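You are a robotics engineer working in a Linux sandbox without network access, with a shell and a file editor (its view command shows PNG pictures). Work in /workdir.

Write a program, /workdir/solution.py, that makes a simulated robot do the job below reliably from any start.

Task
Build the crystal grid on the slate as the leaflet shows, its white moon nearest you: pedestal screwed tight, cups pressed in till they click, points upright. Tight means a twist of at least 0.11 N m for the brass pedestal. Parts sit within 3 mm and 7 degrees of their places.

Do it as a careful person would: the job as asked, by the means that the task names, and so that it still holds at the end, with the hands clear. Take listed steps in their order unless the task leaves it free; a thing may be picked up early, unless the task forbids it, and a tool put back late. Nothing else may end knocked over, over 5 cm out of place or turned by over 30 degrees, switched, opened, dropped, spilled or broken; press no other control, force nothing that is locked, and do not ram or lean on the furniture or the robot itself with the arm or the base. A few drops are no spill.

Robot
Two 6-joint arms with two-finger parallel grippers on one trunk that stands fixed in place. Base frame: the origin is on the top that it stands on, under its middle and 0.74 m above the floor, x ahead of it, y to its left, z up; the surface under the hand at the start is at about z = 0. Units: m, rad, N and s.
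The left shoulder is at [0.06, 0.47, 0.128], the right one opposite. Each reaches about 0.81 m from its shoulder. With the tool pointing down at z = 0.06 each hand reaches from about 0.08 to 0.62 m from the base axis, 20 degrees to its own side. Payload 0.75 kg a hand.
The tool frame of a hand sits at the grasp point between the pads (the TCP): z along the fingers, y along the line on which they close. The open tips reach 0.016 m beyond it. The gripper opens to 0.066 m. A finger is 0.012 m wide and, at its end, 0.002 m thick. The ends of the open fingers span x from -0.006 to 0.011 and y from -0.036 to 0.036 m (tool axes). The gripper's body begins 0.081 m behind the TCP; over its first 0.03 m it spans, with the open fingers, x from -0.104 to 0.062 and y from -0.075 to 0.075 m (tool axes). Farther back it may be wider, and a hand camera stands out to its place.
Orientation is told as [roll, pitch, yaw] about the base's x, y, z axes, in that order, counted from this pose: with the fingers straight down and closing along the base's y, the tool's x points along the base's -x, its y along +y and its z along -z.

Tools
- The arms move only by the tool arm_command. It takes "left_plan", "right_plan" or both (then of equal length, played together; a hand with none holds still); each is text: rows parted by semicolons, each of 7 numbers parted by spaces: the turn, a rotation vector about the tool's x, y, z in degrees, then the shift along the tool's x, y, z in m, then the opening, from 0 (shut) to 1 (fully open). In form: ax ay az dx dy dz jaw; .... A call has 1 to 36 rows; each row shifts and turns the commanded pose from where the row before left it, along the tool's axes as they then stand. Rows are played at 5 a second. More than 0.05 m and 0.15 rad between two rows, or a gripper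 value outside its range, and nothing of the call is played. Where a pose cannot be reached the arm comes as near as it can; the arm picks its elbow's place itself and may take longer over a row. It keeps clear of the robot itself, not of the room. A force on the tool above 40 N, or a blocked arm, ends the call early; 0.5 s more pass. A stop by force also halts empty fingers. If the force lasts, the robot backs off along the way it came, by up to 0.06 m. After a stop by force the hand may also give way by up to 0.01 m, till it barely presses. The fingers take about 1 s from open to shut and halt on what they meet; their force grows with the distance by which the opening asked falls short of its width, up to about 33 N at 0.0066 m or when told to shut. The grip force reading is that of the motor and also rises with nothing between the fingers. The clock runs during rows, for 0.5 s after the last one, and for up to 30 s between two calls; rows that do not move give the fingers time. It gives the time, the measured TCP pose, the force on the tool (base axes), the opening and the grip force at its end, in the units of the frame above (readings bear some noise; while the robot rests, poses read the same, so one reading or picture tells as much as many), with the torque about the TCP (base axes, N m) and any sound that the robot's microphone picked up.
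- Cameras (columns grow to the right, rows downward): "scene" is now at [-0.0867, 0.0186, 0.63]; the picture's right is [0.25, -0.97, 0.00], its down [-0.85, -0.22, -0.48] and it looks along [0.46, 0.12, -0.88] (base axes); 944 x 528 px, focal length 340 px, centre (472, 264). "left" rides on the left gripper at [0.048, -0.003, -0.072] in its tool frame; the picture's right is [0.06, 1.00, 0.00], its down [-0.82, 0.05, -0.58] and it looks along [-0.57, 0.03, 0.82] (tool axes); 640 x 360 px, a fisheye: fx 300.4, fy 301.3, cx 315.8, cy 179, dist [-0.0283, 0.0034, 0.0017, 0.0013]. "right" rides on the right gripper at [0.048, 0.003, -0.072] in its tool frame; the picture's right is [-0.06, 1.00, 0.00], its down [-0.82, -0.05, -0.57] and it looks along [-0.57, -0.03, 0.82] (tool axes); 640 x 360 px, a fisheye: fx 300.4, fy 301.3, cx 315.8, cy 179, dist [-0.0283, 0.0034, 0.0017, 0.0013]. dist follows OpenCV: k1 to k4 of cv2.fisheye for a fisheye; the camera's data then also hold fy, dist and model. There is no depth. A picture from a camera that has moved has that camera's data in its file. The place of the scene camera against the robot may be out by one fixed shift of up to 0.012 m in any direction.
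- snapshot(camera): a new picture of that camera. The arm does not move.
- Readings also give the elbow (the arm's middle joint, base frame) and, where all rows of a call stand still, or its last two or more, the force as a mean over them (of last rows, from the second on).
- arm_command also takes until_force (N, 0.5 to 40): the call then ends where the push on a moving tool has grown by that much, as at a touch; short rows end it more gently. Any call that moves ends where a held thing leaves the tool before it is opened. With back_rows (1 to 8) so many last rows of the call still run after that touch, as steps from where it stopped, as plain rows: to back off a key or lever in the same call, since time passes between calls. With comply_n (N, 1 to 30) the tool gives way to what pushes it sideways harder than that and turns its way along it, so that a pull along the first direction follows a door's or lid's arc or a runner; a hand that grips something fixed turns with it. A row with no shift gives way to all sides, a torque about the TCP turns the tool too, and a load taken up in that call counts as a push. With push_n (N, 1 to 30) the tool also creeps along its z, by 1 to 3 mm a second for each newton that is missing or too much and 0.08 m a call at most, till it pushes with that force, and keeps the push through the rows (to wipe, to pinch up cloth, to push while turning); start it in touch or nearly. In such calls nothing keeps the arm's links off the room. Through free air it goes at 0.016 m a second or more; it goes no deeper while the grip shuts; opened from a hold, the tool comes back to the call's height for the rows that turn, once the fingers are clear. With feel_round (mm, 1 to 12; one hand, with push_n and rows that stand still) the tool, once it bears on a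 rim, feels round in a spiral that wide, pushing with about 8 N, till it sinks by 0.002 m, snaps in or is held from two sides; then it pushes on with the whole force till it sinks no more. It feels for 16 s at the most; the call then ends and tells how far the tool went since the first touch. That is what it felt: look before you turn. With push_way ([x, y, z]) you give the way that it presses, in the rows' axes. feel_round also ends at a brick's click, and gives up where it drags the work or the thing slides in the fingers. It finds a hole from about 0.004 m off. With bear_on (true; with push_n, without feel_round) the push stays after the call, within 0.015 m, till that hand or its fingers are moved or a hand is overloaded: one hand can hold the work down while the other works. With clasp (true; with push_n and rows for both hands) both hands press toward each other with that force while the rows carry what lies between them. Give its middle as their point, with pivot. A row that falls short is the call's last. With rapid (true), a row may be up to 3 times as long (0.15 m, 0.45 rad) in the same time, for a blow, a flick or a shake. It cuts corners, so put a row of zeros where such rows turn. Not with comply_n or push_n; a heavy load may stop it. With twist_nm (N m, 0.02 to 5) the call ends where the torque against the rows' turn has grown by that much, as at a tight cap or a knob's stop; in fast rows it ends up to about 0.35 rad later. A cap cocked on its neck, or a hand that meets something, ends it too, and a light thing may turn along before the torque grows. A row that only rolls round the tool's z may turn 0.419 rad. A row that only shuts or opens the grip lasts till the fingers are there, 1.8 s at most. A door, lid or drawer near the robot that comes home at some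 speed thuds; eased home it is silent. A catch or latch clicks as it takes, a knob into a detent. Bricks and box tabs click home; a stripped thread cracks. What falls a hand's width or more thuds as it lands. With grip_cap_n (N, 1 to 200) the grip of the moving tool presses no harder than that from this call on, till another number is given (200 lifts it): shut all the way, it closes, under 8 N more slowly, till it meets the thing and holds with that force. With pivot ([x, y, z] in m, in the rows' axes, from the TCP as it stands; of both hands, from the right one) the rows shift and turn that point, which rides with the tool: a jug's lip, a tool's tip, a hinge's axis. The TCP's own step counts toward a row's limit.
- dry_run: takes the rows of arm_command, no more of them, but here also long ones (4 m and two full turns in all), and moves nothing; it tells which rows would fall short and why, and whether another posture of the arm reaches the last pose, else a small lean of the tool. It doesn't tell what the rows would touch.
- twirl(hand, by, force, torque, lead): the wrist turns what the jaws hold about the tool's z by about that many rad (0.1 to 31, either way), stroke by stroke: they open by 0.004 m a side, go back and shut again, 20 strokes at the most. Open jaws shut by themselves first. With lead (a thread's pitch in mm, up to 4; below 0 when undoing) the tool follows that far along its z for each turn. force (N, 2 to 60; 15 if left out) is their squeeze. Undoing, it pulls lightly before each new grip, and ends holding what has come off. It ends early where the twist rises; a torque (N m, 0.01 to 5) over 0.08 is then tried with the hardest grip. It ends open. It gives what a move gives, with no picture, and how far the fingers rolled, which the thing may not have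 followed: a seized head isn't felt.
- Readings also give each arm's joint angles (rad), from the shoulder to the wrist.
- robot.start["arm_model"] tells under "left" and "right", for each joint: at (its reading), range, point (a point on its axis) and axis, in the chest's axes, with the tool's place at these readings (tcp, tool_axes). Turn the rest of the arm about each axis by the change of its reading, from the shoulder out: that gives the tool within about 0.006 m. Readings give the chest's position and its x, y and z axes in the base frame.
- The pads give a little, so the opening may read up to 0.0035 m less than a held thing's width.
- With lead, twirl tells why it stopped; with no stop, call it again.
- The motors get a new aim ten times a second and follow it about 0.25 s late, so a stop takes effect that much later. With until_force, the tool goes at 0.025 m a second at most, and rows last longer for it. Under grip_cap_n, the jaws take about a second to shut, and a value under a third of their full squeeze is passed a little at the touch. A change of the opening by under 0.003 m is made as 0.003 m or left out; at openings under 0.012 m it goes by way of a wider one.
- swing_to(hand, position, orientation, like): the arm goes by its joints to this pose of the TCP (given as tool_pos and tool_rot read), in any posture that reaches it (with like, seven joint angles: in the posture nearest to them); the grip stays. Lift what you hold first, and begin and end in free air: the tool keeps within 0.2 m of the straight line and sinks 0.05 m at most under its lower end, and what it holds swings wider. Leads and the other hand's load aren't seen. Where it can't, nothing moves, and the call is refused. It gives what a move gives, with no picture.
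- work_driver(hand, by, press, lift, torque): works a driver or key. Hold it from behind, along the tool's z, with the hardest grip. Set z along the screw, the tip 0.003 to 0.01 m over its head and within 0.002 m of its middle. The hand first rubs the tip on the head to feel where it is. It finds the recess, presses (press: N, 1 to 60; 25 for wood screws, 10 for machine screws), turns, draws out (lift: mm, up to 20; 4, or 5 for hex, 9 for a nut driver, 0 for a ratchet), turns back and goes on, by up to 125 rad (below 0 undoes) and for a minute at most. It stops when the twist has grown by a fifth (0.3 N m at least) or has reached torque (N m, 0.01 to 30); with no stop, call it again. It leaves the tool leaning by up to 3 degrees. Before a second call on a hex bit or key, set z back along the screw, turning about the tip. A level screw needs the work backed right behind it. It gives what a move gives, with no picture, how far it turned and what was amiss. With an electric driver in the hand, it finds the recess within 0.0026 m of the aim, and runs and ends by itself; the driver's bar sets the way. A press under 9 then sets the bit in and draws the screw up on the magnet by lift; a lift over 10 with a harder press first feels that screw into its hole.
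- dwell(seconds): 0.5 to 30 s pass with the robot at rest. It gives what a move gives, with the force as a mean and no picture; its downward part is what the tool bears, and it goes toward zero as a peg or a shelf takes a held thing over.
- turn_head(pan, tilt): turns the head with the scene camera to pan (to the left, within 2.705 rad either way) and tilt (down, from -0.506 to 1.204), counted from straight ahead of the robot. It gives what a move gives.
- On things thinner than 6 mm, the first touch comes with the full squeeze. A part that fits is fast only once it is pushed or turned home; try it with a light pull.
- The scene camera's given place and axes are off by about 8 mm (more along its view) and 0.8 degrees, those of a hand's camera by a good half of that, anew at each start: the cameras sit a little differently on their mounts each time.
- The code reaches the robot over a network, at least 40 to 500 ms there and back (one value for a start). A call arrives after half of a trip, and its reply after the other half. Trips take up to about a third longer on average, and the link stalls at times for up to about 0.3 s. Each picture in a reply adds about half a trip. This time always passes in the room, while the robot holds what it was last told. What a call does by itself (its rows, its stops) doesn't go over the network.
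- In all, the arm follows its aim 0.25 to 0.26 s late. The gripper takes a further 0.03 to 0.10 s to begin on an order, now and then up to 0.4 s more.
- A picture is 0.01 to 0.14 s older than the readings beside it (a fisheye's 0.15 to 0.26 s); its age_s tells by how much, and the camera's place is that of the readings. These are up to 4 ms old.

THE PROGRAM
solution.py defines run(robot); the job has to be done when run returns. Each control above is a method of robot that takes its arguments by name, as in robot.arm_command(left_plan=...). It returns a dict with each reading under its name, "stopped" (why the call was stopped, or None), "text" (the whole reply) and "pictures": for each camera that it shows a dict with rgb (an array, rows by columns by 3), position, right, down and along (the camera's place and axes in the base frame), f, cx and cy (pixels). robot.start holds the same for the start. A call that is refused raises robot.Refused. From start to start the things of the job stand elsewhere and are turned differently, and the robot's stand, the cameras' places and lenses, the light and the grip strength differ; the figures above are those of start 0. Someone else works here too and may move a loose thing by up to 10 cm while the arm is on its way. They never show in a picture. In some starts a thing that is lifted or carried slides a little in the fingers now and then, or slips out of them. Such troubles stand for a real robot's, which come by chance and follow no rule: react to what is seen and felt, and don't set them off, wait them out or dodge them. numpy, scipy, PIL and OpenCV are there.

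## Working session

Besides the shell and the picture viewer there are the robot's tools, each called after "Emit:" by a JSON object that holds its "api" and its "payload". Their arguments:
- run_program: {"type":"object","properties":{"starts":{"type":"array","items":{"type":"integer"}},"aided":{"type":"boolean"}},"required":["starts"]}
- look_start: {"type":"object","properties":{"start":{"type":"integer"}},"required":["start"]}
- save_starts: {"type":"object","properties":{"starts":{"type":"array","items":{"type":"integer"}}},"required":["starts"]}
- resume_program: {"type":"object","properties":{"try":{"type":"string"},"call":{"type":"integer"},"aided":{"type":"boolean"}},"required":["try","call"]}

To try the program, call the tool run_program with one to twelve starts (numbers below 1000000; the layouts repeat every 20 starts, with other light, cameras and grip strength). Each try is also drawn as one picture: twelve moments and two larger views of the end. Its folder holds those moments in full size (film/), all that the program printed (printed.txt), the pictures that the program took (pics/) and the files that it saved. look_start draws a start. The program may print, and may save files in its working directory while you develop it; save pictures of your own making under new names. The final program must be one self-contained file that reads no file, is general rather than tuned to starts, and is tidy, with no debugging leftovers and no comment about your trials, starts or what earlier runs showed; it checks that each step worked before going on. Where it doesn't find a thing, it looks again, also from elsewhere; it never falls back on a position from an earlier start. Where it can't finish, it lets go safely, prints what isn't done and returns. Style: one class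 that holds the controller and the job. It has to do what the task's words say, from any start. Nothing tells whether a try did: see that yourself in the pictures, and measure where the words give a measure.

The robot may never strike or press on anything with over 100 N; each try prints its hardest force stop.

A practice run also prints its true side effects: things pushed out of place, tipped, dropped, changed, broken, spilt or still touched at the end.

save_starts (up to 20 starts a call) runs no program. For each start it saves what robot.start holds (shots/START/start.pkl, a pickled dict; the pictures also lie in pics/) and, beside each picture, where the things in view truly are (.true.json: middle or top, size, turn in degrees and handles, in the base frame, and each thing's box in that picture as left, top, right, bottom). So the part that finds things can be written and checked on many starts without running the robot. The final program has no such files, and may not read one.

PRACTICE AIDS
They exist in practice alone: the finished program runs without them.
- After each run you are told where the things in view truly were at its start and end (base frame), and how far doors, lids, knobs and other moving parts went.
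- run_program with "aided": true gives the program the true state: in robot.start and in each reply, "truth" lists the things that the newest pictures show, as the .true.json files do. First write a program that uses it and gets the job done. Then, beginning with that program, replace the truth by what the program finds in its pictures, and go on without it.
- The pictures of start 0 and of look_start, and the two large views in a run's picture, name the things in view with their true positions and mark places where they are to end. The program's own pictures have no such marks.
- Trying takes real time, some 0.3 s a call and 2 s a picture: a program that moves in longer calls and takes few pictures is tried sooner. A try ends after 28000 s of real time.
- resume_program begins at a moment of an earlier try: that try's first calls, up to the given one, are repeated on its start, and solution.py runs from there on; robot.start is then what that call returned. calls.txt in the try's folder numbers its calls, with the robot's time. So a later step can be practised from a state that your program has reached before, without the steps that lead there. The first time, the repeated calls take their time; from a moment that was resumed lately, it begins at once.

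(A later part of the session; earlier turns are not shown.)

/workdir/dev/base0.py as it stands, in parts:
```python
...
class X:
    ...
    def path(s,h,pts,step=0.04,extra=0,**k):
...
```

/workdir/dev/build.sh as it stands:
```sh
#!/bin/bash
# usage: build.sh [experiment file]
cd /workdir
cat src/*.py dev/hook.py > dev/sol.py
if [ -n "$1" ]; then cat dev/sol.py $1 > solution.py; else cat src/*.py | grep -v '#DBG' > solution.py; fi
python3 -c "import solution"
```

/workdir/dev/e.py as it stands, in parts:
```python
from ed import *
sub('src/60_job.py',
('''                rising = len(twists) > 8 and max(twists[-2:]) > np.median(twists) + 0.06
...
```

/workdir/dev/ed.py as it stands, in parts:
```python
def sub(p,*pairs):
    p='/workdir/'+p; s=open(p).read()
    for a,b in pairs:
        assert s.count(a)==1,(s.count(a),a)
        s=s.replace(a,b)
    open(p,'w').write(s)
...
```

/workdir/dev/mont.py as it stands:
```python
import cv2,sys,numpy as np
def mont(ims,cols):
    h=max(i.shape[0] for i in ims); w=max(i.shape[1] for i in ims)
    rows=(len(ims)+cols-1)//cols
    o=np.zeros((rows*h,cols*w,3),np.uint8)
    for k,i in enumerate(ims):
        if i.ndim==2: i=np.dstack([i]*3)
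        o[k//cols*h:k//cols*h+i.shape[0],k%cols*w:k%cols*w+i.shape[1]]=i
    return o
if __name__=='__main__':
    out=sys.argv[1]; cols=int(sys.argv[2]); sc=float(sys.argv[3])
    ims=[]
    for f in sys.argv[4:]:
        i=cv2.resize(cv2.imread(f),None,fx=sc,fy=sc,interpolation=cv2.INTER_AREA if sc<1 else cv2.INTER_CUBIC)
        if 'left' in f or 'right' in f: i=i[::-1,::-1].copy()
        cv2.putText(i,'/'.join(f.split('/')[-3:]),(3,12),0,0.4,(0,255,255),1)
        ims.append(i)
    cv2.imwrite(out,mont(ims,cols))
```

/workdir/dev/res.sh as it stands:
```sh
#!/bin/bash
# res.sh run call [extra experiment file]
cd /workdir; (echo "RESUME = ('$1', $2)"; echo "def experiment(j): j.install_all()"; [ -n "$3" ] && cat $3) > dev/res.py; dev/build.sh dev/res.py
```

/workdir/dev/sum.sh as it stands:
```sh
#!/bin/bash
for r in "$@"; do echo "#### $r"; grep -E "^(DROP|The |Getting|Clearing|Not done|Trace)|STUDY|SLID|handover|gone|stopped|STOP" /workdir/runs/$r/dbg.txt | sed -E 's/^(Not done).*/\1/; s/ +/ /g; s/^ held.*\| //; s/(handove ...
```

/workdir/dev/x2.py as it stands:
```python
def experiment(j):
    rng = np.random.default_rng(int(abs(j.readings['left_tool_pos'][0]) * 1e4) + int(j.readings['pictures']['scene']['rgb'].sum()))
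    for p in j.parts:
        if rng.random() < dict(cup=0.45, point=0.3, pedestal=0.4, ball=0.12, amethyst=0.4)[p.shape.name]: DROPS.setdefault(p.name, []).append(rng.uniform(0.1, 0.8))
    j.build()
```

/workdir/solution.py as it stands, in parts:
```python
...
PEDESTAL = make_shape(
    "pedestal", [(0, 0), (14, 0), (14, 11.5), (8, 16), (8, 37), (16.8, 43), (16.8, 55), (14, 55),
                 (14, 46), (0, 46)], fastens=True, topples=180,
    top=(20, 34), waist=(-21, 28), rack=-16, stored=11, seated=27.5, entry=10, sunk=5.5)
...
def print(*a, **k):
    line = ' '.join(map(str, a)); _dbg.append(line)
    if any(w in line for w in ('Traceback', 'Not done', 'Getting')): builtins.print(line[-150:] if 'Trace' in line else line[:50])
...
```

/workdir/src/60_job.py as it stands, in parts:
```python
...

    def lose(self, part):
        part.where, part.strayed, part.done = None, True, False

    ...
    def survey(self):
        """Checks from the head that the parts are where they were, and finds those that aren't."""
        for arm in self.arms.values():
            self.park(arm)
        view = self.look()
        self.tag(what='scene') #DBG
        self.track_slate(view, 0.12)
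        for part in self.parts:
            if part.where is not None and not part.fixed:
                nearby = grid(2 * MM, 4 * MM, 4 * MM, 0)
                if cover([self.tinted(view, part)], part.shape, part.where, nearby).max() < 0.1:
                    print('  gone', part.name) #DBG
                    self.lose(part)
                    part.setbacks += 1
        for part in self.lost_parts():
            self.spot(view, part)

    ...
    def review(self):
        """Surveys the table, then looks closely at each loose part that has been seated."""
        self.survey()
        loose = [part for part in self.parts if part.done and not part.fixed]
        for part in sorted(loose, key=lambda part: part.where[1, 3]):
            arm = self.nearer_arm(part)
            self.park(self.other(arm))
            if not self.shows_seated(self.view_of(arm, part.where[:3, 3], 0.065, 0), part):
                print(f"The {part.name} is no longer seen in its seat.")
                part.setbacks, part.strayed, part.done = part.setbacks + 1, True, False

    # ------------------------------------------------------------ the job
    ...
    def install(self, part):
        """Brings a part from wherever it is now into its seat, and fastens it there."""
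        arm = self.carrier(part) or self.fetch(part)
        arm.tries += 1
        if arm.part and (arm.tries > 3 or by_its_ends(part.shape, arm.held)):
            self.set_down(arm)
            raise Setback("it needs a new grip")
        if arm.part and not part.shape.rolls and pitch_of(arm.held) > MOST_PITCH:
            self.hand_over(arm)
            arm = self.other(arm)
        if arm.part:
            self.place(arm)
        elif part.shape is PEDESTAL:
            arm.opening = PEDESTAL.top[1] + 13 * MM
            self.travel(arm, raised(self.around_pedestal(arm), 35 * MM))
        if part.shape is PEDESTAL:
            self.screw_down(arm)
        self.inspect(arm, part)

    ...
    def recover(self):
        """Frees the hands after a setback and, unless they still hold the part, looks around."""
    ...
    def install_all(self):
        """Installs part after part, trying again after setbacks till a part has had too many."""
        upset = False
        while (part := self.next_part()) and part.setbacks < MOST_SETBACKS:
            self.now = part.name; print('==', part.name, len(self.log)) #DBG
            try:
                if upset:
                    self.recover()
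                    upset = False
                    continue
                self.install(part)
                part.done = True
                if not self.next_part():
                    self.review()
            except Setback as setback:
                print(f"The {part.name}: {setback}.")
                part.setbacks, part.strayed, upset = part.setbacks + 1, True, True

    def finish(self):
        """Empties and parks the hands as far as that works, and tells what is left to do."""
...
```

View /workdir/runs/036_start125/film.png

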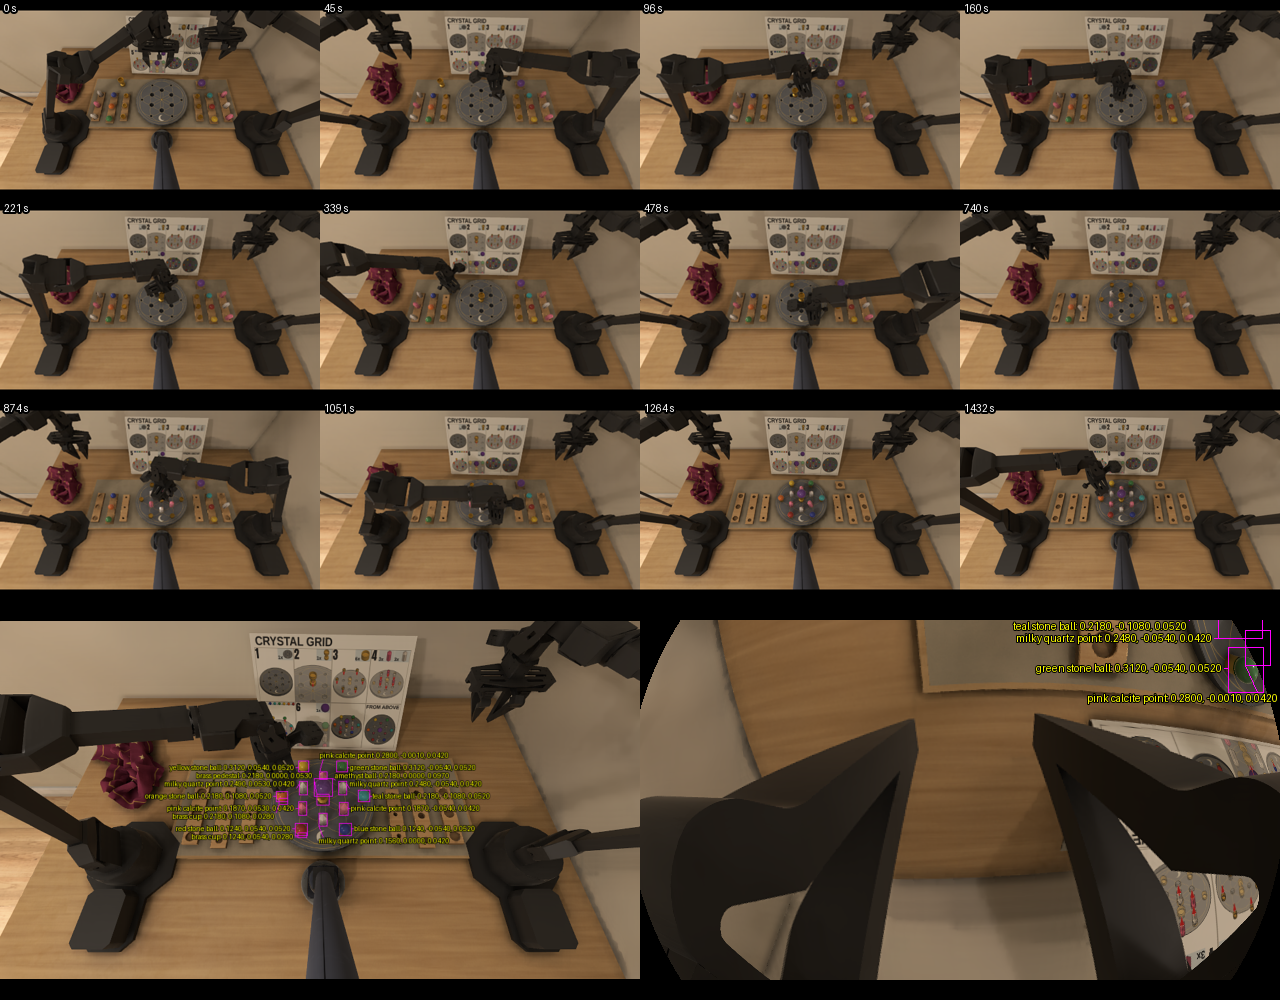

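```bash
cd /workdir && cat dev/ed.py && python3 - <<'E'
import sys; sys.path.insert(0,'dev')
from ed import *
sub('src/60_job.py',
('''    def lose(self, part):
''','''    def set_back(self, part, why):
        print(f"The {part.name}: {why}.")
        part.setbacks, part.strayed, part.done = part.setbacks + 1, True, False

    def lose(self, part):
'''),
('''                    print('  gone', part.name) #DBG
                    self.lose(part)
                    part.setbacks += 1
''','''                    self.set_back(part, "it is gone from its place")
                    self.lose(part)
'''),
('''                print(f"The {part.name} is no longer seen in its seat.")
                part.setbacks, part.strayed, part.done = part.setbacks + 1, True, False
''','''                self.set_back(part, "it is no longer seen in its seat")
'''),
('''                print(f"The {part.name}: {setback}.")
                part.setbacks, part.strayed, upset = part.setbacks + 1, True, True
''','''                self.set_back(part, setback)
                upset = True
'''),
('''        arm.tries += 1
        if arm.part and (arm.tries''','''        if not arm.part and part.shape is not PEDESTAL:
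            return
        arm.tries += 1
        if arm.part and (arm.tries'''),
)
E
cat > dev/x8.py <<'E'
def experiment(j):
    j.recover(); j.install_all(); j.finish()
E
dev/res.sh 035_start125 708 dev/x8.py && tail -4 solution.py
```

```text
def sub(p,*pairs):
    p='/workdir/'+p; s=open(p).read()
    for a,b in pairs:
        assert s.count(a)==1,(s.count(a),a)
        s=s.replace(a,b)
    open(p,'w').write(s)
def fun(p,name,text):
    """replace a function/method by new text"""
    import re
    p='/workdir/'+p; s=open(p).read()
    m=re.search(r'^( *)def '+name+r'\(',s,re.M); n=len(m.group(1))
    e=re.compile(r'\n+ {0,%d}[^ \n]'%n).search(s,m.end())
    e=e.start() if e else len(s.rstrip('\n'))
    open(p,'w').write(s[:m.start()]+text.strip('\n')+s[e:] if text else s[:m.start()].rstrip('\n')+s[e:])
RESUME = ('035_start125', 708)
def experiment(j): j.install_all()
def experiment(j):
    j.recover(); j.install_all(); j.finish()
```

Emit:
{"api": "resume_program", "payload": {"try": "035_start125", "call": 708, "aided": true}}

```text
start 125: the program ran to its end; ended at 1415 s after 136 calls; force stops 0; side effects: none; picture: runs/037_start125/film.png
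truly, at the start (base frame, m): amethyst ball middle [0.323, -0.23, 0.036], turned 90.0 degrees; red stone ball middle [0.176, -0.265, 0.03], turned 90.0 degrees; milky quartz point middle [0.118, 0.34, 0.039], turned 98.0 degrees; orange stone ball middle [0.176, 0.265, 0.03], turned 90.0 degrees; pink calcite point middle [0.183, 0.34, 0.039], turned 115.0 degrees; yellow stone ball middle [0.108, -0.265, 0.03], turned 90.0 degrees; milky quartz point middle [0.248, 0.34, 0.039], turned 132.0 degrees; green stone ball middle [0.108, 0.265, 0.03], turned 90.0 degrees; pink calcite point middle [0.118, -0.34, 0.039], turned 149.0 degrees; teal stone ball middle [0.244, -0.265, 0.03], turned 90.0 degrees; milky quartz point middle [0.183, -0.34, 0.039], turned 166.0 degrees; blue stone ball middle [0.244, 0.265, 0.03], turned 90.0 degrees; pink calcite point middle [0.248, -0.34, 0.039], turned -177.0 degrees; brass pedestal middle [0.323, 0.23, 0.037], turned 90.0 degrees; brass cup middle [0.118, 0.195, 0.025], turned 90.0 degrees; brass cup middle [0.178, 0.195, 0.025], turned 90.0 degrees
truly, at the end (base frame, m): amethyst ball middle [0.218, 0.0, 0.097], turned 120.0 degrees; red stone ball middle [0.124, 0.054, 0.052], turned 149.0 degrees; milky quartz point middle [0.156, 0.0, 0.042], turned 90.0 degrees; orange stone ball middle [0.218, 0.108, 0.052], turned 90.0 degrees; pink calcite point middle [0.187, 0.053, 0.042], turned 90.0 degrees; yellow stone ball middle [0.312, 0.054, 0.052], turned 75.0 degrees; milky quartz point middle [0.249, 0.053, 0.042], turned 150.0 degrees; green stone ball middle [0.312, -0.054, 0.052], turned 105.0 degrees; pink calcite point middle [0.187, -0.054, 0.042], turned 151.0 degrees; teal stone ball middle [0.218, -0.108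, 0.052], turned 106.0 degrees; milky quartz point middle [0.248, -0.054, 0.042], turned -150.0 degrees; blue stone ball middle [0.124, -0.054, 0.052], turned 45.0 degrees; pink calcite point middle [0.28, -0.001, 0.042], turned -150.0 degrees; brass pedestal middle [0.218, 0.0, 0.053], turned 39.0 degrees; brass cup middle [0.124, 0.054, 0.028], turned 90.0 degrees; brass cup middle [0.218, 0.108, 0.028], turned 75.0 degrees
```

```bash
cd /workdir && dev/sum.sh 037_start125; grep PUT runs/037_start125/dbg.txt | sed -E 's/.*\] //' | sort | head -5
```

```text
#### 037_start125
The pink point: it is no longer seen in its seat.
 STUDY pink point [-30.1 -44.3 21.1] tilt 23 0.65 0.87
 STUDY red ball [-120.3 -102.8 -0.6] tilt 2 0.79 0.91
The crystal grid is built.
0.25 pink point
0.54 pink point
0.56 pink point
0.57 pink point
0.57 pink point
```

```bash
cd /workdir && dev/build.sh dev/x2.py
```

```text
(no output)
```

Emit:
{"api": "run_program", "payload": {"starts": [126,127,128,129,130,131,132,133], "aided": true}}

```text
start 126: the program ran to its end; ended at 1295 s after 688 calls; force stops 0; side effects: none; picture: runs/038_start126/film.png
truly, at the start (base frame, m): amethyst ball middle [0.323, -0.23, 0.036], turned 90.0 degrees; red stone ball middle [0.176, -0.265, 0.03], turned 90.0 degrees; milky quartz point middle [0.118, 0.34, 0.039], turned 98.0 degrees; orange stone ball middle [0.176, 0.265, 0.03], turned 90.0 degrees; pink calcite point middle [0.183, 0.34, 0.039], turned 115.0 degrees; yellow stone ball middle [0.108, -0.265, 0.03], turned 90.0 degrees; milky quartz point middle [0.248, 0.34, 0.039], turned 132.0 degrees; green stone ball middle [0.108, 0.265, 0.03], turned 90.0 degrees; pink calcite point middle [0.118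, -0.34, 0.039], turned 149.0 degrees; teal stone ball middle [0.244, -0.265, 0.03], turned 90.0 degrees; milky quartz point middle [0.183, -0.34, 0.039], turned 166.0 degrees; blue stone ball middle [0.244, 0.265, 0.03], turned 90.0 degrees; pink calcite point middle [0.248, -0.34, 0.039], turned -177.0 degrees; brass pedestal middle [0.323, 0.23, 0.037], turned 90.0 degrees; brass cup middle [0.118, 0.195, 0.025], turned 90.0 degrees; brass cup middle [0.178, 0.195, 0.025], turned 90.0 degrees
truly, at the end (base frame, m): amethyst ball middle [0.218, 0.0, 0.097], turned 119.0 degrees; red stone ball middle [0.125, 0.054, 0.052], turned 120.0 degrees; milky quartz point middle [0.157, -0.001, 0.042], turned 30.0 degrees; orange stone ball middle [0.218, 0.108, 0.052], turned 89.0 degrees; pink calcite point middle [0.187, 0.054, 0.042], turned 90.0 degrees; yellow stone ball middle [0.312, 0.054, 0.052], turned 75.0 degrees; milky quartz point middle [0.249, 0.053, 0.042], turned 89.0 degrees; green stone ball middle [0.312, -0.054, 0.052], turned 107.0 degrees; pink calcite point middle [0.187, -0.054, 0.042], turned 150.0 degrees; teal stone ball middle [0.218, -0.108, 0.052], turned 105.0 degrees; milky quartz point middle [0.249, -0.054, 0.042], turned 149.0 degrees; blue stone ball middle [0.125, -0.054, 0.052], turned 46.0 degrees; pink calcite point middle [0.28, -0.001, 0.042], turned -150.0 degrees; brass pedestal middle [0.218, 0.0, 0.053], turned 55.0 degrees; brass cup middle [0.125, 0.054, 0.028], turned 119.0 degrees; brass cup middle [0.218, 0.108, 0.028], turned 75.0 degrees

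start 127: the program ran to its end; ended at 2217 s after 1219 calls; force stops 0; side effects: grid ball0 on the floor; picture: runs/038_start127/film.png
truly, at the start (base frame, m): amethyst ball middle [0.323, -0.23, 0.036], turned 90.0 degrees; red stone ball middle [0.176, -0.265, 0.03], turned 90.0 degrees; milky quartz point middle [0.118, 0.34, 0.039], turned 98.0 degrees; orange stone ball middle [0.176, 0.265, 0.03], turned 90.0 degrees; pink calcite point middle [0.183, 0.34, 0.039], turned 115.0 degrees; yellow stone ball middle [0.108, -0.265, 0.03], turned 90.0 degrees; milky quartz point middle [0.248, 0.34, 0.039], turned 132.0 degrees; green stone ball middle [0.108, 0.265, 0.03], turned 90.0 degrees; pink calcite point middle [0.118, -0.34, 0.039], turned 149.0 degrees; teal stone ball middle [0.244, -0.265, 0.03], turned 90.0 degrees; milky quartz point middle [0.183, -0.34, 0.039], turned 166.0 degrees; blue stone ball middle [0.244, 0.265, 0.03], turned 90.0 degrees; pink calcite point middle [0.248, -0.34, 0.039], turned -177.0 degrees; brass pedestal middle [0.323, 0.23, 0.037], turned 90.0 degrees; brass cup middle [0.118, 0.195, 0.025], turned 90.0 degrees; brass cup middle [0.178, 0.195, 0.025], turned 90.0 degrees
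truly, at the end (base frame, m): amethyst ball middle [0.323, -0.23, 0.036], turned 90.0 degrees; milky quartz point middle [0.156, -0.001, 0.042], turned 30.0 degrees; orange stone ball middle [0.218, 0.108, 0.052], turned 90.0 degrees; pink calcite point middle [0.187, 0.053, 0.042], turned 90.0 degrees; yellow stone ball middle [0.312, 0.054, 0.052], turned 75.0 degrees; milky quartz point middle [0.249, 0.053, 0.042], turned 90.0 degrees; green stone ball middle [0.312, -0.054, 0.052], turned 122.0 degrees; pink calcite point middle [0.187, -0.054, 0.042], turned 150.0 degrees; teal stone ball middle [0.244, -0.265, 0.03], turned 90.0 degrees; milky quartz point middle [0.249, -0.054, 0.042], turned -30.0 degrees; blue stone ball middle [0.125, -0.054, 0.052], turned 79.0 degrees; pink calcite point middle [0.28, -0.001, 0.042], turned -150.0 degrees; brass pedestal middle [0.218, 0.0, 0.053], turned 60.0 degrees; brass cup middle [0.125, 0.054, 0.028], turned 91.0 degrees; brass cup middle [0.218, 0.108, 0.028], turned 90.0 degrees; brass cup middle [0.312, 0.054, 0.028], turned 178.0 degrees
Not done: red ball, teal ball, purple amethyst

start 128: the program ran to its end; ended at 1437 s after 728 calls; force stops 0; side effects: none; picture: runs/038_start128/film.png
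truly, at the start (base frame, m): amethyst ball middle [0.323, -0.23, 0.036], turned 90.0 degrees; red stone ball middle [0.176, -0.265, 0.03], turned 90.0 degrees; milky quartz point middle [0.118, 0.34, 0.039], turned 98.0 degrees; orange stone ball middle [0.176, 0.265, 0.03], turned 90.0 degrees; pink calcite point middle [0.183, 0.34, 0.039], turned 115.0 degrees; yellow stone ball middle [0.108, -0.265, 0.03], turned 90.0 degrees; milky quartz point middle [0.248, 0.34, 0.039], turned 132.0 degrees; green stone ball middle [0.108, 0.265, 0.03], turned 90.0 degrees; pink calcite point middle [0.118, -0.34, 0.039], turned 149.0 degrees; teal stone ball middle [0.244, -0.265, 0.03], turned 90.0 degrees; milky quartz point middle [0.183, -0.34, 0.039], turned 166.0 degrees; blue stone ball middle [0.244, 0.265, 0.03], turned 90.0 degrees; pink calcite point middle [0.248, -0.34, 0.039], turned -177.0 degrees; brass pedestal middle [0.323, 0.23, 0.037], turned 90.0 degrees; brass cup middle [0.118, 0.195, 0.025], turned 90.0 degrees; brass cup middle [0.178, 0.195, 0.025], turned 90.0 degrees
truly, at the end (base frame, m): amethyst ball middle [0.218, 0.0, 0.097], turned 120.0 degrees; red stone ball middle [0.124, 0.054, 0.052], turned 120.0 degrees; milky quartz point middle [0.156, 0.001, 0.042], turned 30.0 degrees; orange stone ball middle [0.218, 0.108, 0.052], turned 121.0 degrees; pink calcite point middle [0.187, 0.054, 0.042], turned 149.0 degrees; yellow stone ball middle [0.311, 0.054, 0.052], turned 76.0 degrees; milky quartz point middle [0.249, 0.054, 0.042], turned 90.0 degrees; green stone ball middle [0.311, -0.054, 0.052], turned 104.0 degrees; pink calcite point middle [0.187, -0.054, 0.042], turned 150.0 degrees; teal stone ball middle [0.218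, -0.108, 0.052], turned 105.0 degrees; milky quartz point middle [0.249, -0.053, 0.042], turned 150.0 degrees; blue stone ball middle [0.124, -0.054, 0.052], turned 30.0 degrees; pink calcite point middle [0.28, -0.001, 0.042], turned -150.0 degrees; brass pedestal middle [0.218, 0.0, 0.053], turned 62.0 degrees; brass cup middle [0.124, 0.054, 0.028], turned 90.0 degrees; brass cup middle [0.218, 0.108, 0.028], turned 131.0 degrees

start 129: the program ran to its end; ended at 1454 s after 770 calls; force stops 0; side effects: none; picture: runs/038_start129/film.png
truly, at the start (base frame, m): amethyst ball middle [0.323, -0.23, 0.036], turned 90.0 degrees; red stone ball middle [0.176, -0.265, 0.03], turned 90.0 degrees; milky quartz point middle [0.118, 0.34, 0.039], turned 98.0 degrees; orange stone ball middle [0.176, 0.265, 0.03], turned 90.0 degrees; pink calcite point middle [0.183, 0.34, 0.039], turned 115.0 degrees; yellow stone ball middle [0.108, -0.265, 0.03], turned 90.0 degrees; milky quartz point middle [0.248, 0.34, 0.039], turned 132.0 degrees; green stone ball middle [0.108, 0.265, 0.03], turned 90.0 degrees; pink calcite point middle [0.118, -0.34, 0.039], turned 149.0 degrees; teal stone ball middle [0.244, -0.265, 0.03], turned 90.0 degrees; milky quartz point middle [0.183, -0.34, 0.039], turned 166.0 degrees; blue stone ball middle [0.244, 0.265, 0.03], turned 90.0 degrees; pink calcite point middle [0.248, -0.34, 0.039], turned -177.0 degrees; brass pedestal middle [0.323, 0.23, 0.037], turned 90.0 degrees; brass cup middle [0.118, 0.195, 0.025], turned 90.0 degrees; brass cup middle [0.178, 0.195, 0.025], turned 90.0 degrees
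truly, at the end (base frame, m): amethyst ball middle [0.218, 0.001, 0.097], turned 100.0 degrees; red stone ball middle [0.125, 0.055, 0.052], turned 120.0 degrees; milky quartz point middle [0.156, 0.001, 0.042], turned 30.0 degrees; orange stone ball middle [0.218, 0.109, 0.052], turned 91.0 degrees; pink calcite point middle [0.187, 0.054, 0.042], turned 90.0 degrees; yellow stone ball middle [0.312, 0.055, 0.052], turned 75.0 degrees; milky quartz point middle [0.25, 0.054, 0.042], turned 90.0 degrees; green stone ball middle [0.312, -0.053, 0.052], turned 105.0 degrees; pink calcite point middle [0.187, -0.053, 0.042], turned 150.0 degrees; teal stone ball middle [0.218, -0.107, 0.052], turned 104.0 degrees; milky quartz point middle [0.249, -0.053, 0.042], turned 150.0 degrees; blue stone ball middle [0.125, -0.053, 0.052], turned 44.0 degrees; pink calcite point middle [0.28, 0.0, 0.042], turned -150.0 degrees; brass pedestal middle [0.218, 0.001, 0.053], turned 24.0 degrees; brass cup middle [0.125, 0.055, 0.028], turned 89.0 degrees; brass cup middle [0.218, 0.109, 0.028], turned 90.0 degrees

start 130: the program ran to its end; ended at 1624 s after 859 calls; force stops 0; side effects: none; picture: runs/038_start130/film.png
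truly, at the start (base frame, m): amethyst ball middle [0.323, -0.23, 0.036], turned 90.0 degrees; red stone ball middle [0.176, -0.265, 0.03], turned 90.0 degrees; milky quartz point middle [0.118, 0.34, 0.039], turned 98.0 degrees; orange stone ball middle [0.176, 0.265, 0.03], turned 90.0 degrees; pink calcite point middle [0.183, 0.34, 0.039], turned 115.0 degrees; yellow stone ball middle [0.108, -0.265, 0.03], turned 90.0 degrees; milky quartz point middle [0.248, 0.34, 0.039], turned 132.0 degrees; green stone ball middle [0.108, 0.265, 0.03], turned 90.0 degrees; pink calcite point middle [0.118, -0.34, 0.039], turned 149.0 degrees; teal stone ball middle [0.244, -0.265, 0.03], turned 90.0 degrees; milky quartz point middle [0.183, -0.34, 0.039], turned 166.0 degrees; blue stone ball middle [0.244, 0.265, 0.03], turned 90.0 degrees; pink calcite point middle [0.248, -0.34, 0.039], turned -177.0 degrees; brass pedestal middle [0.323, 0.23, 0.037], turned 90.0 degrees; brass cup middle [0.118, 0.195, 0.025], turned 90.0 degrees; brass cup middle [0.178, 0.195, 0.025], turned 90.0 degrees
truly, at the end (base frame, m): amethyst ball middle [0.218, 0.0, 0.097], turned 119.0 degrees; red stone ball middle [0.124, 0.054, 0.052], turned 135.0 degrees; milky quartz point middle [0.155, 0.0, 0.042], turned 30.0 degrees; orange stone ball middle [0.218, 0.108, 0.052], turned 91.0 degrees; pink calcite point middle [0.187, 0.053, 0.042], turned 91.0 degrees; yellow stone ball middle [0.312, 0.054, 0.052], turned 75.0 degrees; milky quartz point middle [0.249, 0.053, 0.042], turned -30.0 degrees; green stone ball middle [0.311, -0.054, 0.052], turned 137.0 degrees; pink calcite point middle [0.187, -0.053, 0.042], turned 150.0 degrees; teal stone ball middle [0.218, -0.108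, 0.052], turned 105.0 degrees; milky quartz point middle [0.249, -0.054, 0.042], turned 150.0 degrees; blue stone ball middle [0.124, -0.054, 0.052], turned 125.0 degrees; pink calcite point middle [0.28, 0.0, 0.042], turned 89.0 degrees; brass pedestal middle [0.218, 0.0, 0.053], turned 65.0 degrees; brass cup middle [0.124, 0.054, 0.028], turned -25.0 degrees; brass cup middle [0.218, 0.108, 0.028], turned 60.0 degrees

start 131: the program ran to its end; ended at 1506 s after 778 calls; force stops 0; side effects: none; picture: runs/038_start131/film.png
truly, at the start (base frame, m): amethyst ball middle [0.323, -0.23, 0.036], turned 90.0 degrees; red stone ball middle [0.176, -0.265, 0.03], turned 90.0 degrees; milky quartz point middle [0.118, 0.34, 0.039], turned 98.0 degrees; orange stone ball middle [0.176, 0.265, 0.03], turned 90.0 degrees; pink calcite point middle [0.183, 0.34, 0.039], turned 115.0 degrees; yellow stone ball middle [0.108, -0.265, 0.03], turned 90.0 degrees; milky quartz point middle [0.248, 0.34, 0.039], turned 132.0 degrees; green stone ball middle [0.108, 0.265, 0.03], turned 90.0 degrees; pink calcite point middle [0.118, -0.34, 0.039], turned 149.0 degrees; teal stone ball middle [0.244, -0.265, 0.03], turned 90.0 degrees; milky quartz point middle [0.183, -0.34, 0.039], turned 166.0 degrees; blue stone ball middle [0.244, 0.265, 0.03], turned 90.0 degrees; pink calcite point middle [0.248, -0.34, 0.039], turned -177.0 degrees; brass pedestal middle [0.323, 0.23, 0.037], turned 90.0 degrees; brass cup middle [0.118, 0.195, 0.025], turned 90.0 degrees; brass cup middle [0.178, 0.195, 0.025], turned 90.0 degrees
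truly, at the end (base frame, m): amethyst ball middle [0.218, 0.0, 0.097], turned 120.0 degrees; red stone ball middle [0.125, 0.054, 0.052], turned 120.0 degrees; milky quartz point middle [0.156, 0.0, 0.042], turned 30.0 degrees; orange stone ball middle [0.218, 0.108, 0.052], turned 90.0 degrees; pink calcite point middle [0.187, 0.054, 0.042], turned 90.0 degrees; yellow stone ball middle [0.312, 0.053, 0.052], turned 75.0 degrees; milky quartz point middle [0.25, 0.053, 0.042], turned -30.0 degrees; green stone ball middle [0.312, -0.055, 0.052], turned 105.0 degrees; pink calcite point middle [0.187, -0.054, 0.042], turned 150.0 degrees; teal stone ball middle [0.218, -0.108, 0.052], turned 106.0 degrees; milky quartz point middle [0.249, -0.054, 0.042], turned -150.0 degrees; blue stone ball middle [0.125, -0.054, 0.052], turned 45.0 degrees; pink calcite point middle [0.28, 0.0, 0.042], turned -150.0 degrees; brass pedestal middle [0.218, 0.0, 0.053], turned 60.0 degrees; brass cup middle [0.125, 0.054, 0.028], turned 90.0 degrees; brass cup middle [0.218, 0.108, 0.028], turned -142.0 degrees

start 132: the program ran to its end; ended at 1104 s after 498 calls; force stops 0; side effects: none; picture: runs/038_start132/film.png
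truly, at the start (base frame, m): amethyst ball middle [0.323, -0.23, 0.036], turned 90.0 degrees; red stone ball middle [0.176, -0.265, 0.03], turned 90.0 degrees; milky quartz point middle [0.118, 0.34, 0.039], turned 98.0 degrees; orange stone ball middle [0.176, 0.265, 0.03], turned 90.0 degrees; pink calcite point middle [0.183, 0.34, 0.039], turned 115.0 degrees; yellow stone ball middle [0.108, -0.265, 0.03], turned 90.0 degrees; milky quartz point middle [0.248, 0.34, 0.039], turned 132.0 degrees; green stone ball middle [0.108, 0.265, 0.03], turned 90.0 degrees; pink calcite point middle [0.118, -0.34, 0.039], turned 149.0 degrees; teal stone ball middle [0.244, -0.265, 0.03], turned 90.0 degrees; milky quartz point middle [0.183, -0.34, 0.039], turned 166.0 degrees; blue stone ball middle [0.244, 0.265, 0.03], turned 90.0 degrees; pink calcite point middle [0.248, -0.34, 0.039], turned -177.0 degrees; brass pedestal middle [0.323, 0.23, 0.037], turned 90.0 degrees; brass cup middle [0.118, 0.195, 0.025], turned 90.0 degrees; brass cup middle [0.178, 0.195, 0.025], turned 90.0 degrees
truly, at the end (base frame, m): amethyst ball middle [0.323, -0.23, 0.036], turned 90.0 degrees; red stone ball middle [0.176, -0.265, 0.03], turned 90.0 degrees; milky quartz point middle [0.118, 0.34, 0.039], turned 98.0 degrees; orange stone ball middle [0.176, 0.265, 0.03], turned 90.0 degrees; pink calcite point middle [0.183, 0.34, 0.039], turned 115.0 degrees; yellow stone ball middle [0.108, -0.265, 0.03], turned 90.0 degrees; milky quartz point middle [0.248, 0.34, 0.039], turned 132.0 degrees; green stone ball middle [0.108, 0.265, 0.03], turned 90.0 degrees; pink calcite point middle [0.118, -0.34, 0.039], turned 149.0 degrees; teal stone ball middle [0.244, -0.265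, 0.03], turned 90.0 degrees; milky quartz point middle [0.183, -0.34, 0.039], turned 166.0 degrees; blue stone ball middle [0.244, 0.265, 0.03], turned 90.0 degrees; pink calcite point middle [0.264, -0.231, 0.019], turned -85.0 degrees; brass pedestal middle [0.218, 0.0, 0.053], turned 60.0 degrees; brass cup middle [0.124, 0.054, 0.028], turned 90.0 degrees; brass cup middle [0.218, 0.108, 0.028], turned 90.0 degrees
Not done: pink point, white point, pink point, whi

start 133: the program ran to its end; ended at 1766 s after 842 calls; force stops 0; side effects: none; picture: runs/038_start133/film.png
truly, at the start (base frame, m): amethyst ball middle [0.323, -0.23, 0.036], turned 90.0 degrees; red stone ball middle [0.176, -0.265, 0.03], turned 90.0 degrees; milky quartz point middle [0.118, 0.34, 0.039], turned 98.0 degrees; orange stone ball middle [0.176, 0.265, 0.03], turned 90.0 degrees; pink calcite point middle [0.183, 0.34, 0.039], turned 115.0 degrees; yellow stone ball middle [0.108, -0.265, 0.03], turned 90.0 degrees; milky quartz point middle [0.248, 0.34, 0.039], turned 132.0 degrees; green stone ball middle [0.108, 0.265, 0.03], turned 90.0 degrees; pink calcite point middle [0.118, -0.34, 0.039], turned 149.0 degrees; teal stone ball middle [0.244, -0.265, 0.03], turned 90.0 degrees; milky quartz point middle [0.183, -0.34, 0.039], turned 166.0 degrees; blue stone ball middle [0.244, 0.265, 0.03], turned 90.0 degrees; pink calcite point middle [0.248, -0.34, 0.039], turned -177.0 degrees; brass pedestal middle [0.323, 0.23, 0.037], turned 90.0 degrees; brass cup middle [0.118, 0.195, 0.025], turned 90.0 degrees; brass cup middle [0.178, 0.195, 0.025], turned 90.0 degrees
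truly, at the end (base frame, m): amethyst ball middle [0.218, 0.0, 0.097], turned -32.0 degrees; red stone ball middle [0.125, 0.054, 0.052], turned 135.0 degrees; milky quartz point middle [0.156, 0.0, 0.042], turned 30.0 degrees; orange stone ball middle [0.218, 0.108, 0.052], turned 90.0 degrees; pink calcite point middle [0.187, 0.053, 0.042], turned 150.0 degrees; yellow stone ball middle [0.312, 0.054, 0.052], turned 75.0 degrees; milky quartz point middle [0.249, 0.054, 0.042], turned 90.0 degrees; green stone ball middle [0.312, -0.054, 0.052], turned 72.0 degrees; pink calcite point middle [0.187, -0.055, 0.042], turned 150.0 degrees; teal stone ball middle [0.218, -0.108, 0.052], turned 106.0 degrees; milky quartz point middle [0.249, -0.054, 0.042], turned 150.0 degrees; blue stone ball middle [0.125, -0.054, 0.052], turned 31.0 degrees; pink calcite point middle [0.28, 0.0, 0.042], turned -151.0 degrees; brass pedestal middle [0.218, 0.0, 0.053], turned 53.0 degrees; brass cup middle [0.125, 0.054, 0.028], turned 90.0 degrees; brass cup middle [0.218, 0.108, 0.028], turned 75.0 degrees
```

```bash
cd /workdir; for r in runs/038_*; do dev/sum.sh $(basename $r) | grep -v 'slipped out\|handover\|STUDY'; grep PUT $r/dbg.txt | sed -E 's/.*\] //' | sort | head -3 | tr '\n' ';'; echo; done
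```

```text
#### 038_start126
DROP brass pedestal 0.69 48
DROP brass cup 0.78 219
DROP brass cup 0.24 260
DROP brass cup 0.35 296
DROP white point 0.54 436
The crystal grid is built.
0.51 pink point;0.52 pink point;0.53 pink point;
#### 038_start127
DROP brass cup 0.47 211
SLID
DROP brass cup 0.42 257
DROP brass cup 0.44 294
DROP white point 0.31 434
DROP blue ball 0.29 581
DROP green ball 0.71 633
DROP red ball 0.45 708
     11 The red ball: not to be seen: red ball.
Not done
0.47 pink point;0.48 pink point;0.48 pink point;
#### 038_start128
DROP brass pedestal 0.34 48
 [233] arm_command ['stopped in row 3 (left hand): the held thing left the tool; the commanded pose is now the
DROP brass cup 0.14 251
DROP brass cup 0.55 291
SLID
DROP pink point 0.44 455
SLID
The crystal grid is built.
0.48 pink point;0.48 pink point;0.49 pink point;
#### 038_start129
DROP brass pedestal 0.46 46
DROP brass cup 0.31 233
DROP brass cup 0.17 277
DROP brass cup 0.53 315
DROP white point 0.55 419
DROP purple amethyst 0.36 687
The crystal grid is built.
0.51 pink point;0.52 pink point;0.53 pink point;
#### 038_start130
DROP brass cup 0.31 196
DROP brass cup 0.66 239
DROP brass cup 0.49 281
DROP brass cup 0.65 317
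The brass cup: it needs a new grip.
DROP pink point 0.47 442
DROP white point 0.67 497
DROP blue ball 0.72 660
DROP green ball 0.56 708
The crystal grid is built.
0.49 pink point;0.50 pink point;0.52 pink point;
#### 038_start131
DROP brass cup 0.15 202
The brass cup: it does not go into its seat.
SLID
DROP brass cup 0.67 261
DROP white point 0.32 408
DROP pink point 0.31 467
DROP pink point 0.74 509
The crystal grid is built.
0.51 pink point;0.54 pink point;0.56 pink point;
#### 038_start132
DROP brass cup 0.45 208
 [340] arm_command ['stopped in row 3 (right hand): the held thing left the tool; the commanded pose is now th
DROP pink point 0.38 383
The pink point: the right hand does not get there.
The pink point: the right hand does not get there.
The pink point: the right hand does not get there.
The pink point: the right hand does not get there.
The pink point: the right hand does not get there.
The pink point: the right hand does not get there.
The pink point: the right hand does not get there.
The pink point: the right hand does not get there.
The pink point: the right hand does not get there.
The pink point: the right hand does not get there.
The pink point: the right hand does not get there.
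Not done
0.66 brass cup;0.66 brass pedestal;0.67 brass cup;
#### 038_start133
DROP brass pedestal 0.11 46
The white point: it is gone from its place.
DROP brass cup 0.21 230
DROP brass cup 0.32 279
The white point: it is not where it was seen.
The white point: the right arm fell short.
The white point: it is gone from its place.
The white point: the left hand does not get there.
The white point: it is gone from its place.
DROP pink point 0.79 500
DROP green ball 0.39 694
DROP purple amethyst 0.49 754
The crystal grid is built.
0.51 pink point;0.51 pink point;0.52 pink point;
```

```bash
cd /workdir && sed -n '/DROP pink point/,$p' runs/038_start132/dbg.txt | cut -c1-140 | head -40; echo ------; grep -n -B12 -A14 'The white point: \(it is gone\|it is not where\|the right arm\|the left hand\)' runs/038_start133/dbg.txt | cut -c1-150 | grep -v ' slate \| choose ' | head -120; cat dev/f3.py
```

```text
DROP pink point 0.38 383
The pink point: it slipped out of the right hand.
== pink point 385
  slate [-0.1 -0.1  0.1 -0.1 -0.1 -0.1] 1010
  spot pink point [  38.  -224.    13.5] 56 0.78
== pink point 389
  choose 0.14 of 0.14 lean 0 yaw 28
  choose 0.02 of 0.02 lean 0 yaw 4
  choose 0.12 of 0.12 lean 0 yaw -22
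  STUDY pink point [  45.5 -231.3   -5.3] tilt 89 0.71 0.72
The pink point: the right hand does not get there.
== pink point 395
  slate [-0.1 -0.2 -0.  -0.1 -0.1 -0.1] 991
== pink point 399
  choose 0.16 of 0.16 lean 0 yaw 30
  choose 0.03 of 0.03 lean 0 yaw 5
  choose 0.11 of 0.11 lean 0 yaw -20
  STUDY pink point [  45.6 -231.2   -5.7] tilt 91 0.72 0.63
The pink point: the right hand does not get there.
== pink point 405
  slate [-0.1 -0.2 -0.2 -0.3 -0.  -0.1] 1002
== pink point 409
  choose 0.16 of 0.16 lean 0 yaw 30
  choose 0.03 of 0.03 lean 0 yaw 5
  choose 0.11 of 0.11 lean 0 yaw -20
  STUDY pink point [  45.6 -231.    -6.3] tilt 90 0.73 0.66
The pink point: the right hand does not get there.
== pink point 415
  slate [-0.1 -0.2 -0.1 -0.3 -0.  -0.1] 1004
== pink point 419
  choose 0.16 of 0.16 lean 0 yaw 30
  choose 0.03 of 0.03 lean 0 yaw 5
  choose 0.11 of 0.11 lean 0 yaw -20
  STUDY pink point [  45.6 -231.2   -5.6] tilt 90 0.74 0.67
The pink point: the right hand does not get there.
== pink point 425
  slate [-0.2 -0.2  0.1 -0.3  0.  -0.1] 1007
== pink point 429
  choose 0.16 of 0.16 lean 0 yaw 30
  choose 0.03 of 0.03 lean 0 yaw 5
------
42-  far  [-0.9  0.1 -0.1 -0.   0.  -0.1] 0.66 0.88
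44-  grip pitch 0 cost 0.00 
45-  near [ 0.2 -0.1 -0.2  0.   0.1  0. ] 0.71
46-  44   114s at grasp [-0.2  0.5  0.3  0.   0.1 -0.1] F [0.1, -0.5, 2.0] 0.02 w 52.2 0.0
47-  45   116s gripped [-0.6  0.8 -1.4  0.2  0.3  0.1] F [-0.1, -0.6, 5.6] -0.02 w 31.8 33.0
49-DROP brass pedestal 0.11 46
50-The brass pedestal: it slipped out of the left hand.
51-== brass pedestal 48
53:The white point: it is gone from its place.
54-  spot white point [-104.   346.    13.5] 56 0.06
55-  spot brass pedestal [104. 232.  11.] 56 0.69
56-== brass pedestal 52
60-  STUDY brass pedestal [102.4 232.6  11.3] tilt 0 0.68 0.84
62-  grip pitch 0 cost 0.03 
63-  near [ 0.  -0.1 -0.   0.   0.1 -0.1] 0.69
64-  62   169s at grasp [ 0.6 -0.3 -1.1  0.1  0.   0.1] F [3.6, -3.5, -0.8] 0.01 w 45.9 0.1
65-  63   171s gripped [ 0.5 -0.1 -1.1  0.1  0.  -0.2] F [3.1, -3.3, 0.0] 0.0 w 32.9 33.0
67-  held [ -1.9   0.  -26.9] -> [-0.3 -0.1  1.1  0.1  0.2 -0. ] 0.61 w 32.6 
--
232- 396   697s press 12 [-0.3 -0.4  1.3 -0.   0.   0. ] F [0.5, -0.1, 14.8] -0.07 w 22.2 32.8
233-  [397] arm_command ['heard: snap']
234- 397   698s press 18 [ 0.1 -0.2  0.5  0.1  0.  -0. ] F [-0.5, 1.0, 18.9] -0.06 w 22.2 33.5
236-  PUT [ 0.3  0.1  0.   0.4 -0.6  0. ] 0.75 brass cup
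237-== white point 401
239-  spot white point [294.  194.   13.5] 56 0.67
243-  STUDY white point [319.7 176.7 -21.5] tilt 95 0.21 0.77
244:The white point: it is not where it was seen.
245-== white point 410
247-  spot white point [-98.  344.   13.5] 56 0.14
248-== white point 414
250-  spot white point [  74.  -536.    13.5] 49 0.03
252-  spot white point [-202.    52.    13.5] 56 0.32
253-  sweep [ 3.7 -1.9 18.1  0.1 15.1  4.3] [ 8.3  9.2 -6.8 -0.8 -1.  -3.5] [6.8 4.  4.5 0.  0.5 3.2]
257-  [424] arm_command ["right hand out of reach, approached as far as the arm can: row 24 (row 24: the arm would meet the robot's body; short by 0.0
258:The white point: the right arm fell short.
259-== white point 424
260-  sweep [ 3.7 -1.9 18.2 -0.8 15.4  3.8] [ 7.8 -5.9  0.1  2.7 -1.1  1.9] [ 9.2  7.8 14.1  0.3  1.7  2.2]
262:The white point: it is gone from its place.
263-  spot white point [-98.  344.   13.5] 56 0.12
264-== white point 429
266-  spot white point [-54.  124.   13.5] 49 0.47
270-  STUDY white point [-74.  103.3 -16.5] tilt 90 0.44 -0.06
271:The white point: the left hand does not get there.
272-== white point 437
274:The white point: it is gone from its place.
275-  spot white point [-98.  344.   13.5] 56 0.16
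276-== white point 441
280-  STUDY white point [-99.7 340.   13.5] tilt 0 0.58 0.37
282-  grip pitch 18 cost 1.64 
283-  near [-0.1 -0.   0.2 -0.   0.2 -0. ] 0.71
284- 450   932s at grasp [-0.1  0.3 -0.6 -0.4 -0.1 -0.1] F [-0.7, 0.0, 2.6] 0.01 w 31.8 0.2
285- 451   934s gripped [-0.9  1.3 -1.5  0.1  0.1 -0.5] F [0.9, 0.9, 2.4] -0.05 w 18.9 33.0
287-  held [ 0.8  0.  -9.9] -> [ 0.3  0.  -0.6  0.2 -0.5  0.1] 0.50 w 18.9 
from t import *
run=sys.argv[1]; a,b=map(int,sys.argv[2:4]); whats=sys.argv[4].split(',') if len(sys.argv)>4 else None
L,V=load(run); ims=[]
for v in V:
    w=getattr(v,'what','')
    if a<=v.call<=b and (whats is None or w in whats):
        s=SHAPES[v.part.split()[1]] if getattr(v,'part',None) else None
        im=np.clip(v.rgb*1.3,0,255).astype(np.uint8)[...,::-1].copy()
        if hasattr(v,'where'):
            for p in to_pixels(v,outline(v,s,v.where)[0]): cv2.circle(im,tuple((p*16).astype(int)),8,(0,255,0),-1,cv2.LINE_AA,4)
        im=cv2.resize(im,(640,360)); cv2.putText(im,f'{v.call} {v.name} {w}',(3,14),0,0.5,(0,255,255),1); ims.append(im)
show(ims,3 if len(ims)>4 else 2); print(len(ims))
```

```bash
cd /workdir/dev && python3 f3.py 038_start132 385 395 && cp m1.jpg m2.jpg && python3 f3.py 038_start133 30 52 scene && cat t.py
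```

```text
4
2
import sys,pickle; sys.path.insert(0,'/workdir/dev')
from sol import *
import sol
from mont import mont
np.set_printoptions(precision=2,suppress=True,linewidth=200)
U=np.array([1e3]*3+[180/np.pi]*3)
def load(run):
    D=pickle.load(open(f'/workdir/runs/{run}/log.pkl','rb')); V=[]
    for d in D['views']: V.append(View(**d))
    return D['log'],V
class View(SimpleNamespace):
    def __getattr__(s,k):
        if k=='rgb': s.rgb=cv2.imdecode(s.png,1).astype(np.float32); return s.rgb
        if k=='contrast': s.contrast=contrast_of(s.rgb); return s.contrast
        raise AttributeError(k)
def zoom(v,p,half,n=400,pts=(),gain=1.4,text=''):
    a=unit(np.array(p)-v.pose[:3,3]); r=unit(np.cross(a,v.pose[:3,1]*(1 if v.bend is not None else -1))); d=np.cross(a,r); g=np.linspace(-half,half,n)
    P=p+g[None,:,None]*r+g[:,None,None]*d; uv=to_pixels(v,P).astype(np.float32)
    im=np.clip(cv2.remap(v.rgb,uv[...,0],uv[...,1],cv2.INTER_CUBIC)*gain,0,255).astype(np.uint8)[...,::-1].copy()
    for Q,c in pts:
        w=np.array(Q).reshape(-1,3)-v.pose[:3,3]; w=w/(w@a)[:,None]*norm(p-v.pose[:3,3])
        for x,y in zip(w@r,w@d): cv2.circle(im,(int((x/half+1)/2*(n-1)*16),int((y/half+1)/2*(n-1)*16)),14,c,-1,cv2.LINE_AA,4)
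    cv2.putText(im,text,(2,11),0,0.38,(0,255,255),1)
    return im
def show(ims,cols): cv2.imwrite('/workdir/dev/m1.jpg',mont(ims,cols))
def side(v,p,hw,z0,z1,k=8,gain=1.4):
    a=unit((np.array(p)-v.pose[:3,3])*[1,1,0]); r=np.cross(a,UP)
    P=np.array(p)+np.arange(-hw,hw,1/k)[None,:,None]*MM*r+np.arange(z1,z0,-1/k)[:,None,None]*MM*UP; uv=to_pixels(v,P).astype(np.float32)
    im=np.clip(cv2.remap(v.rgb,uv[...,0],uv[...,1],cv2.INTER_CUBIC)*gain,0,255).astype(np.uint8)[...,::-1].copy()
    im[::3,::5*k]=(0,255,0); im[::5*k,::3]=(0,255,0); im[z1*k,:]=255; im[:,hw*k]=255
    return im

W = lambda x, y, z: np.array([x - 0.218, y + 0.0005, z - 0.025])
def over(v,shape,where,half=0.03,n=300,text='',gain=1.4):
    m=outline(v,shape,where)[0]; s=in_sight(v,m)
    return zoom(v,where[:3,3],half,n,[(m[s],(0,255,0)),(m[~s],(0,0,255))],gain,text)

from builtins import print
sol.print=print
np.set_printoptions(precision=1)
def job(run,call):
    j=Dev.__new__(Dev); j.restore(run,call); return j
```

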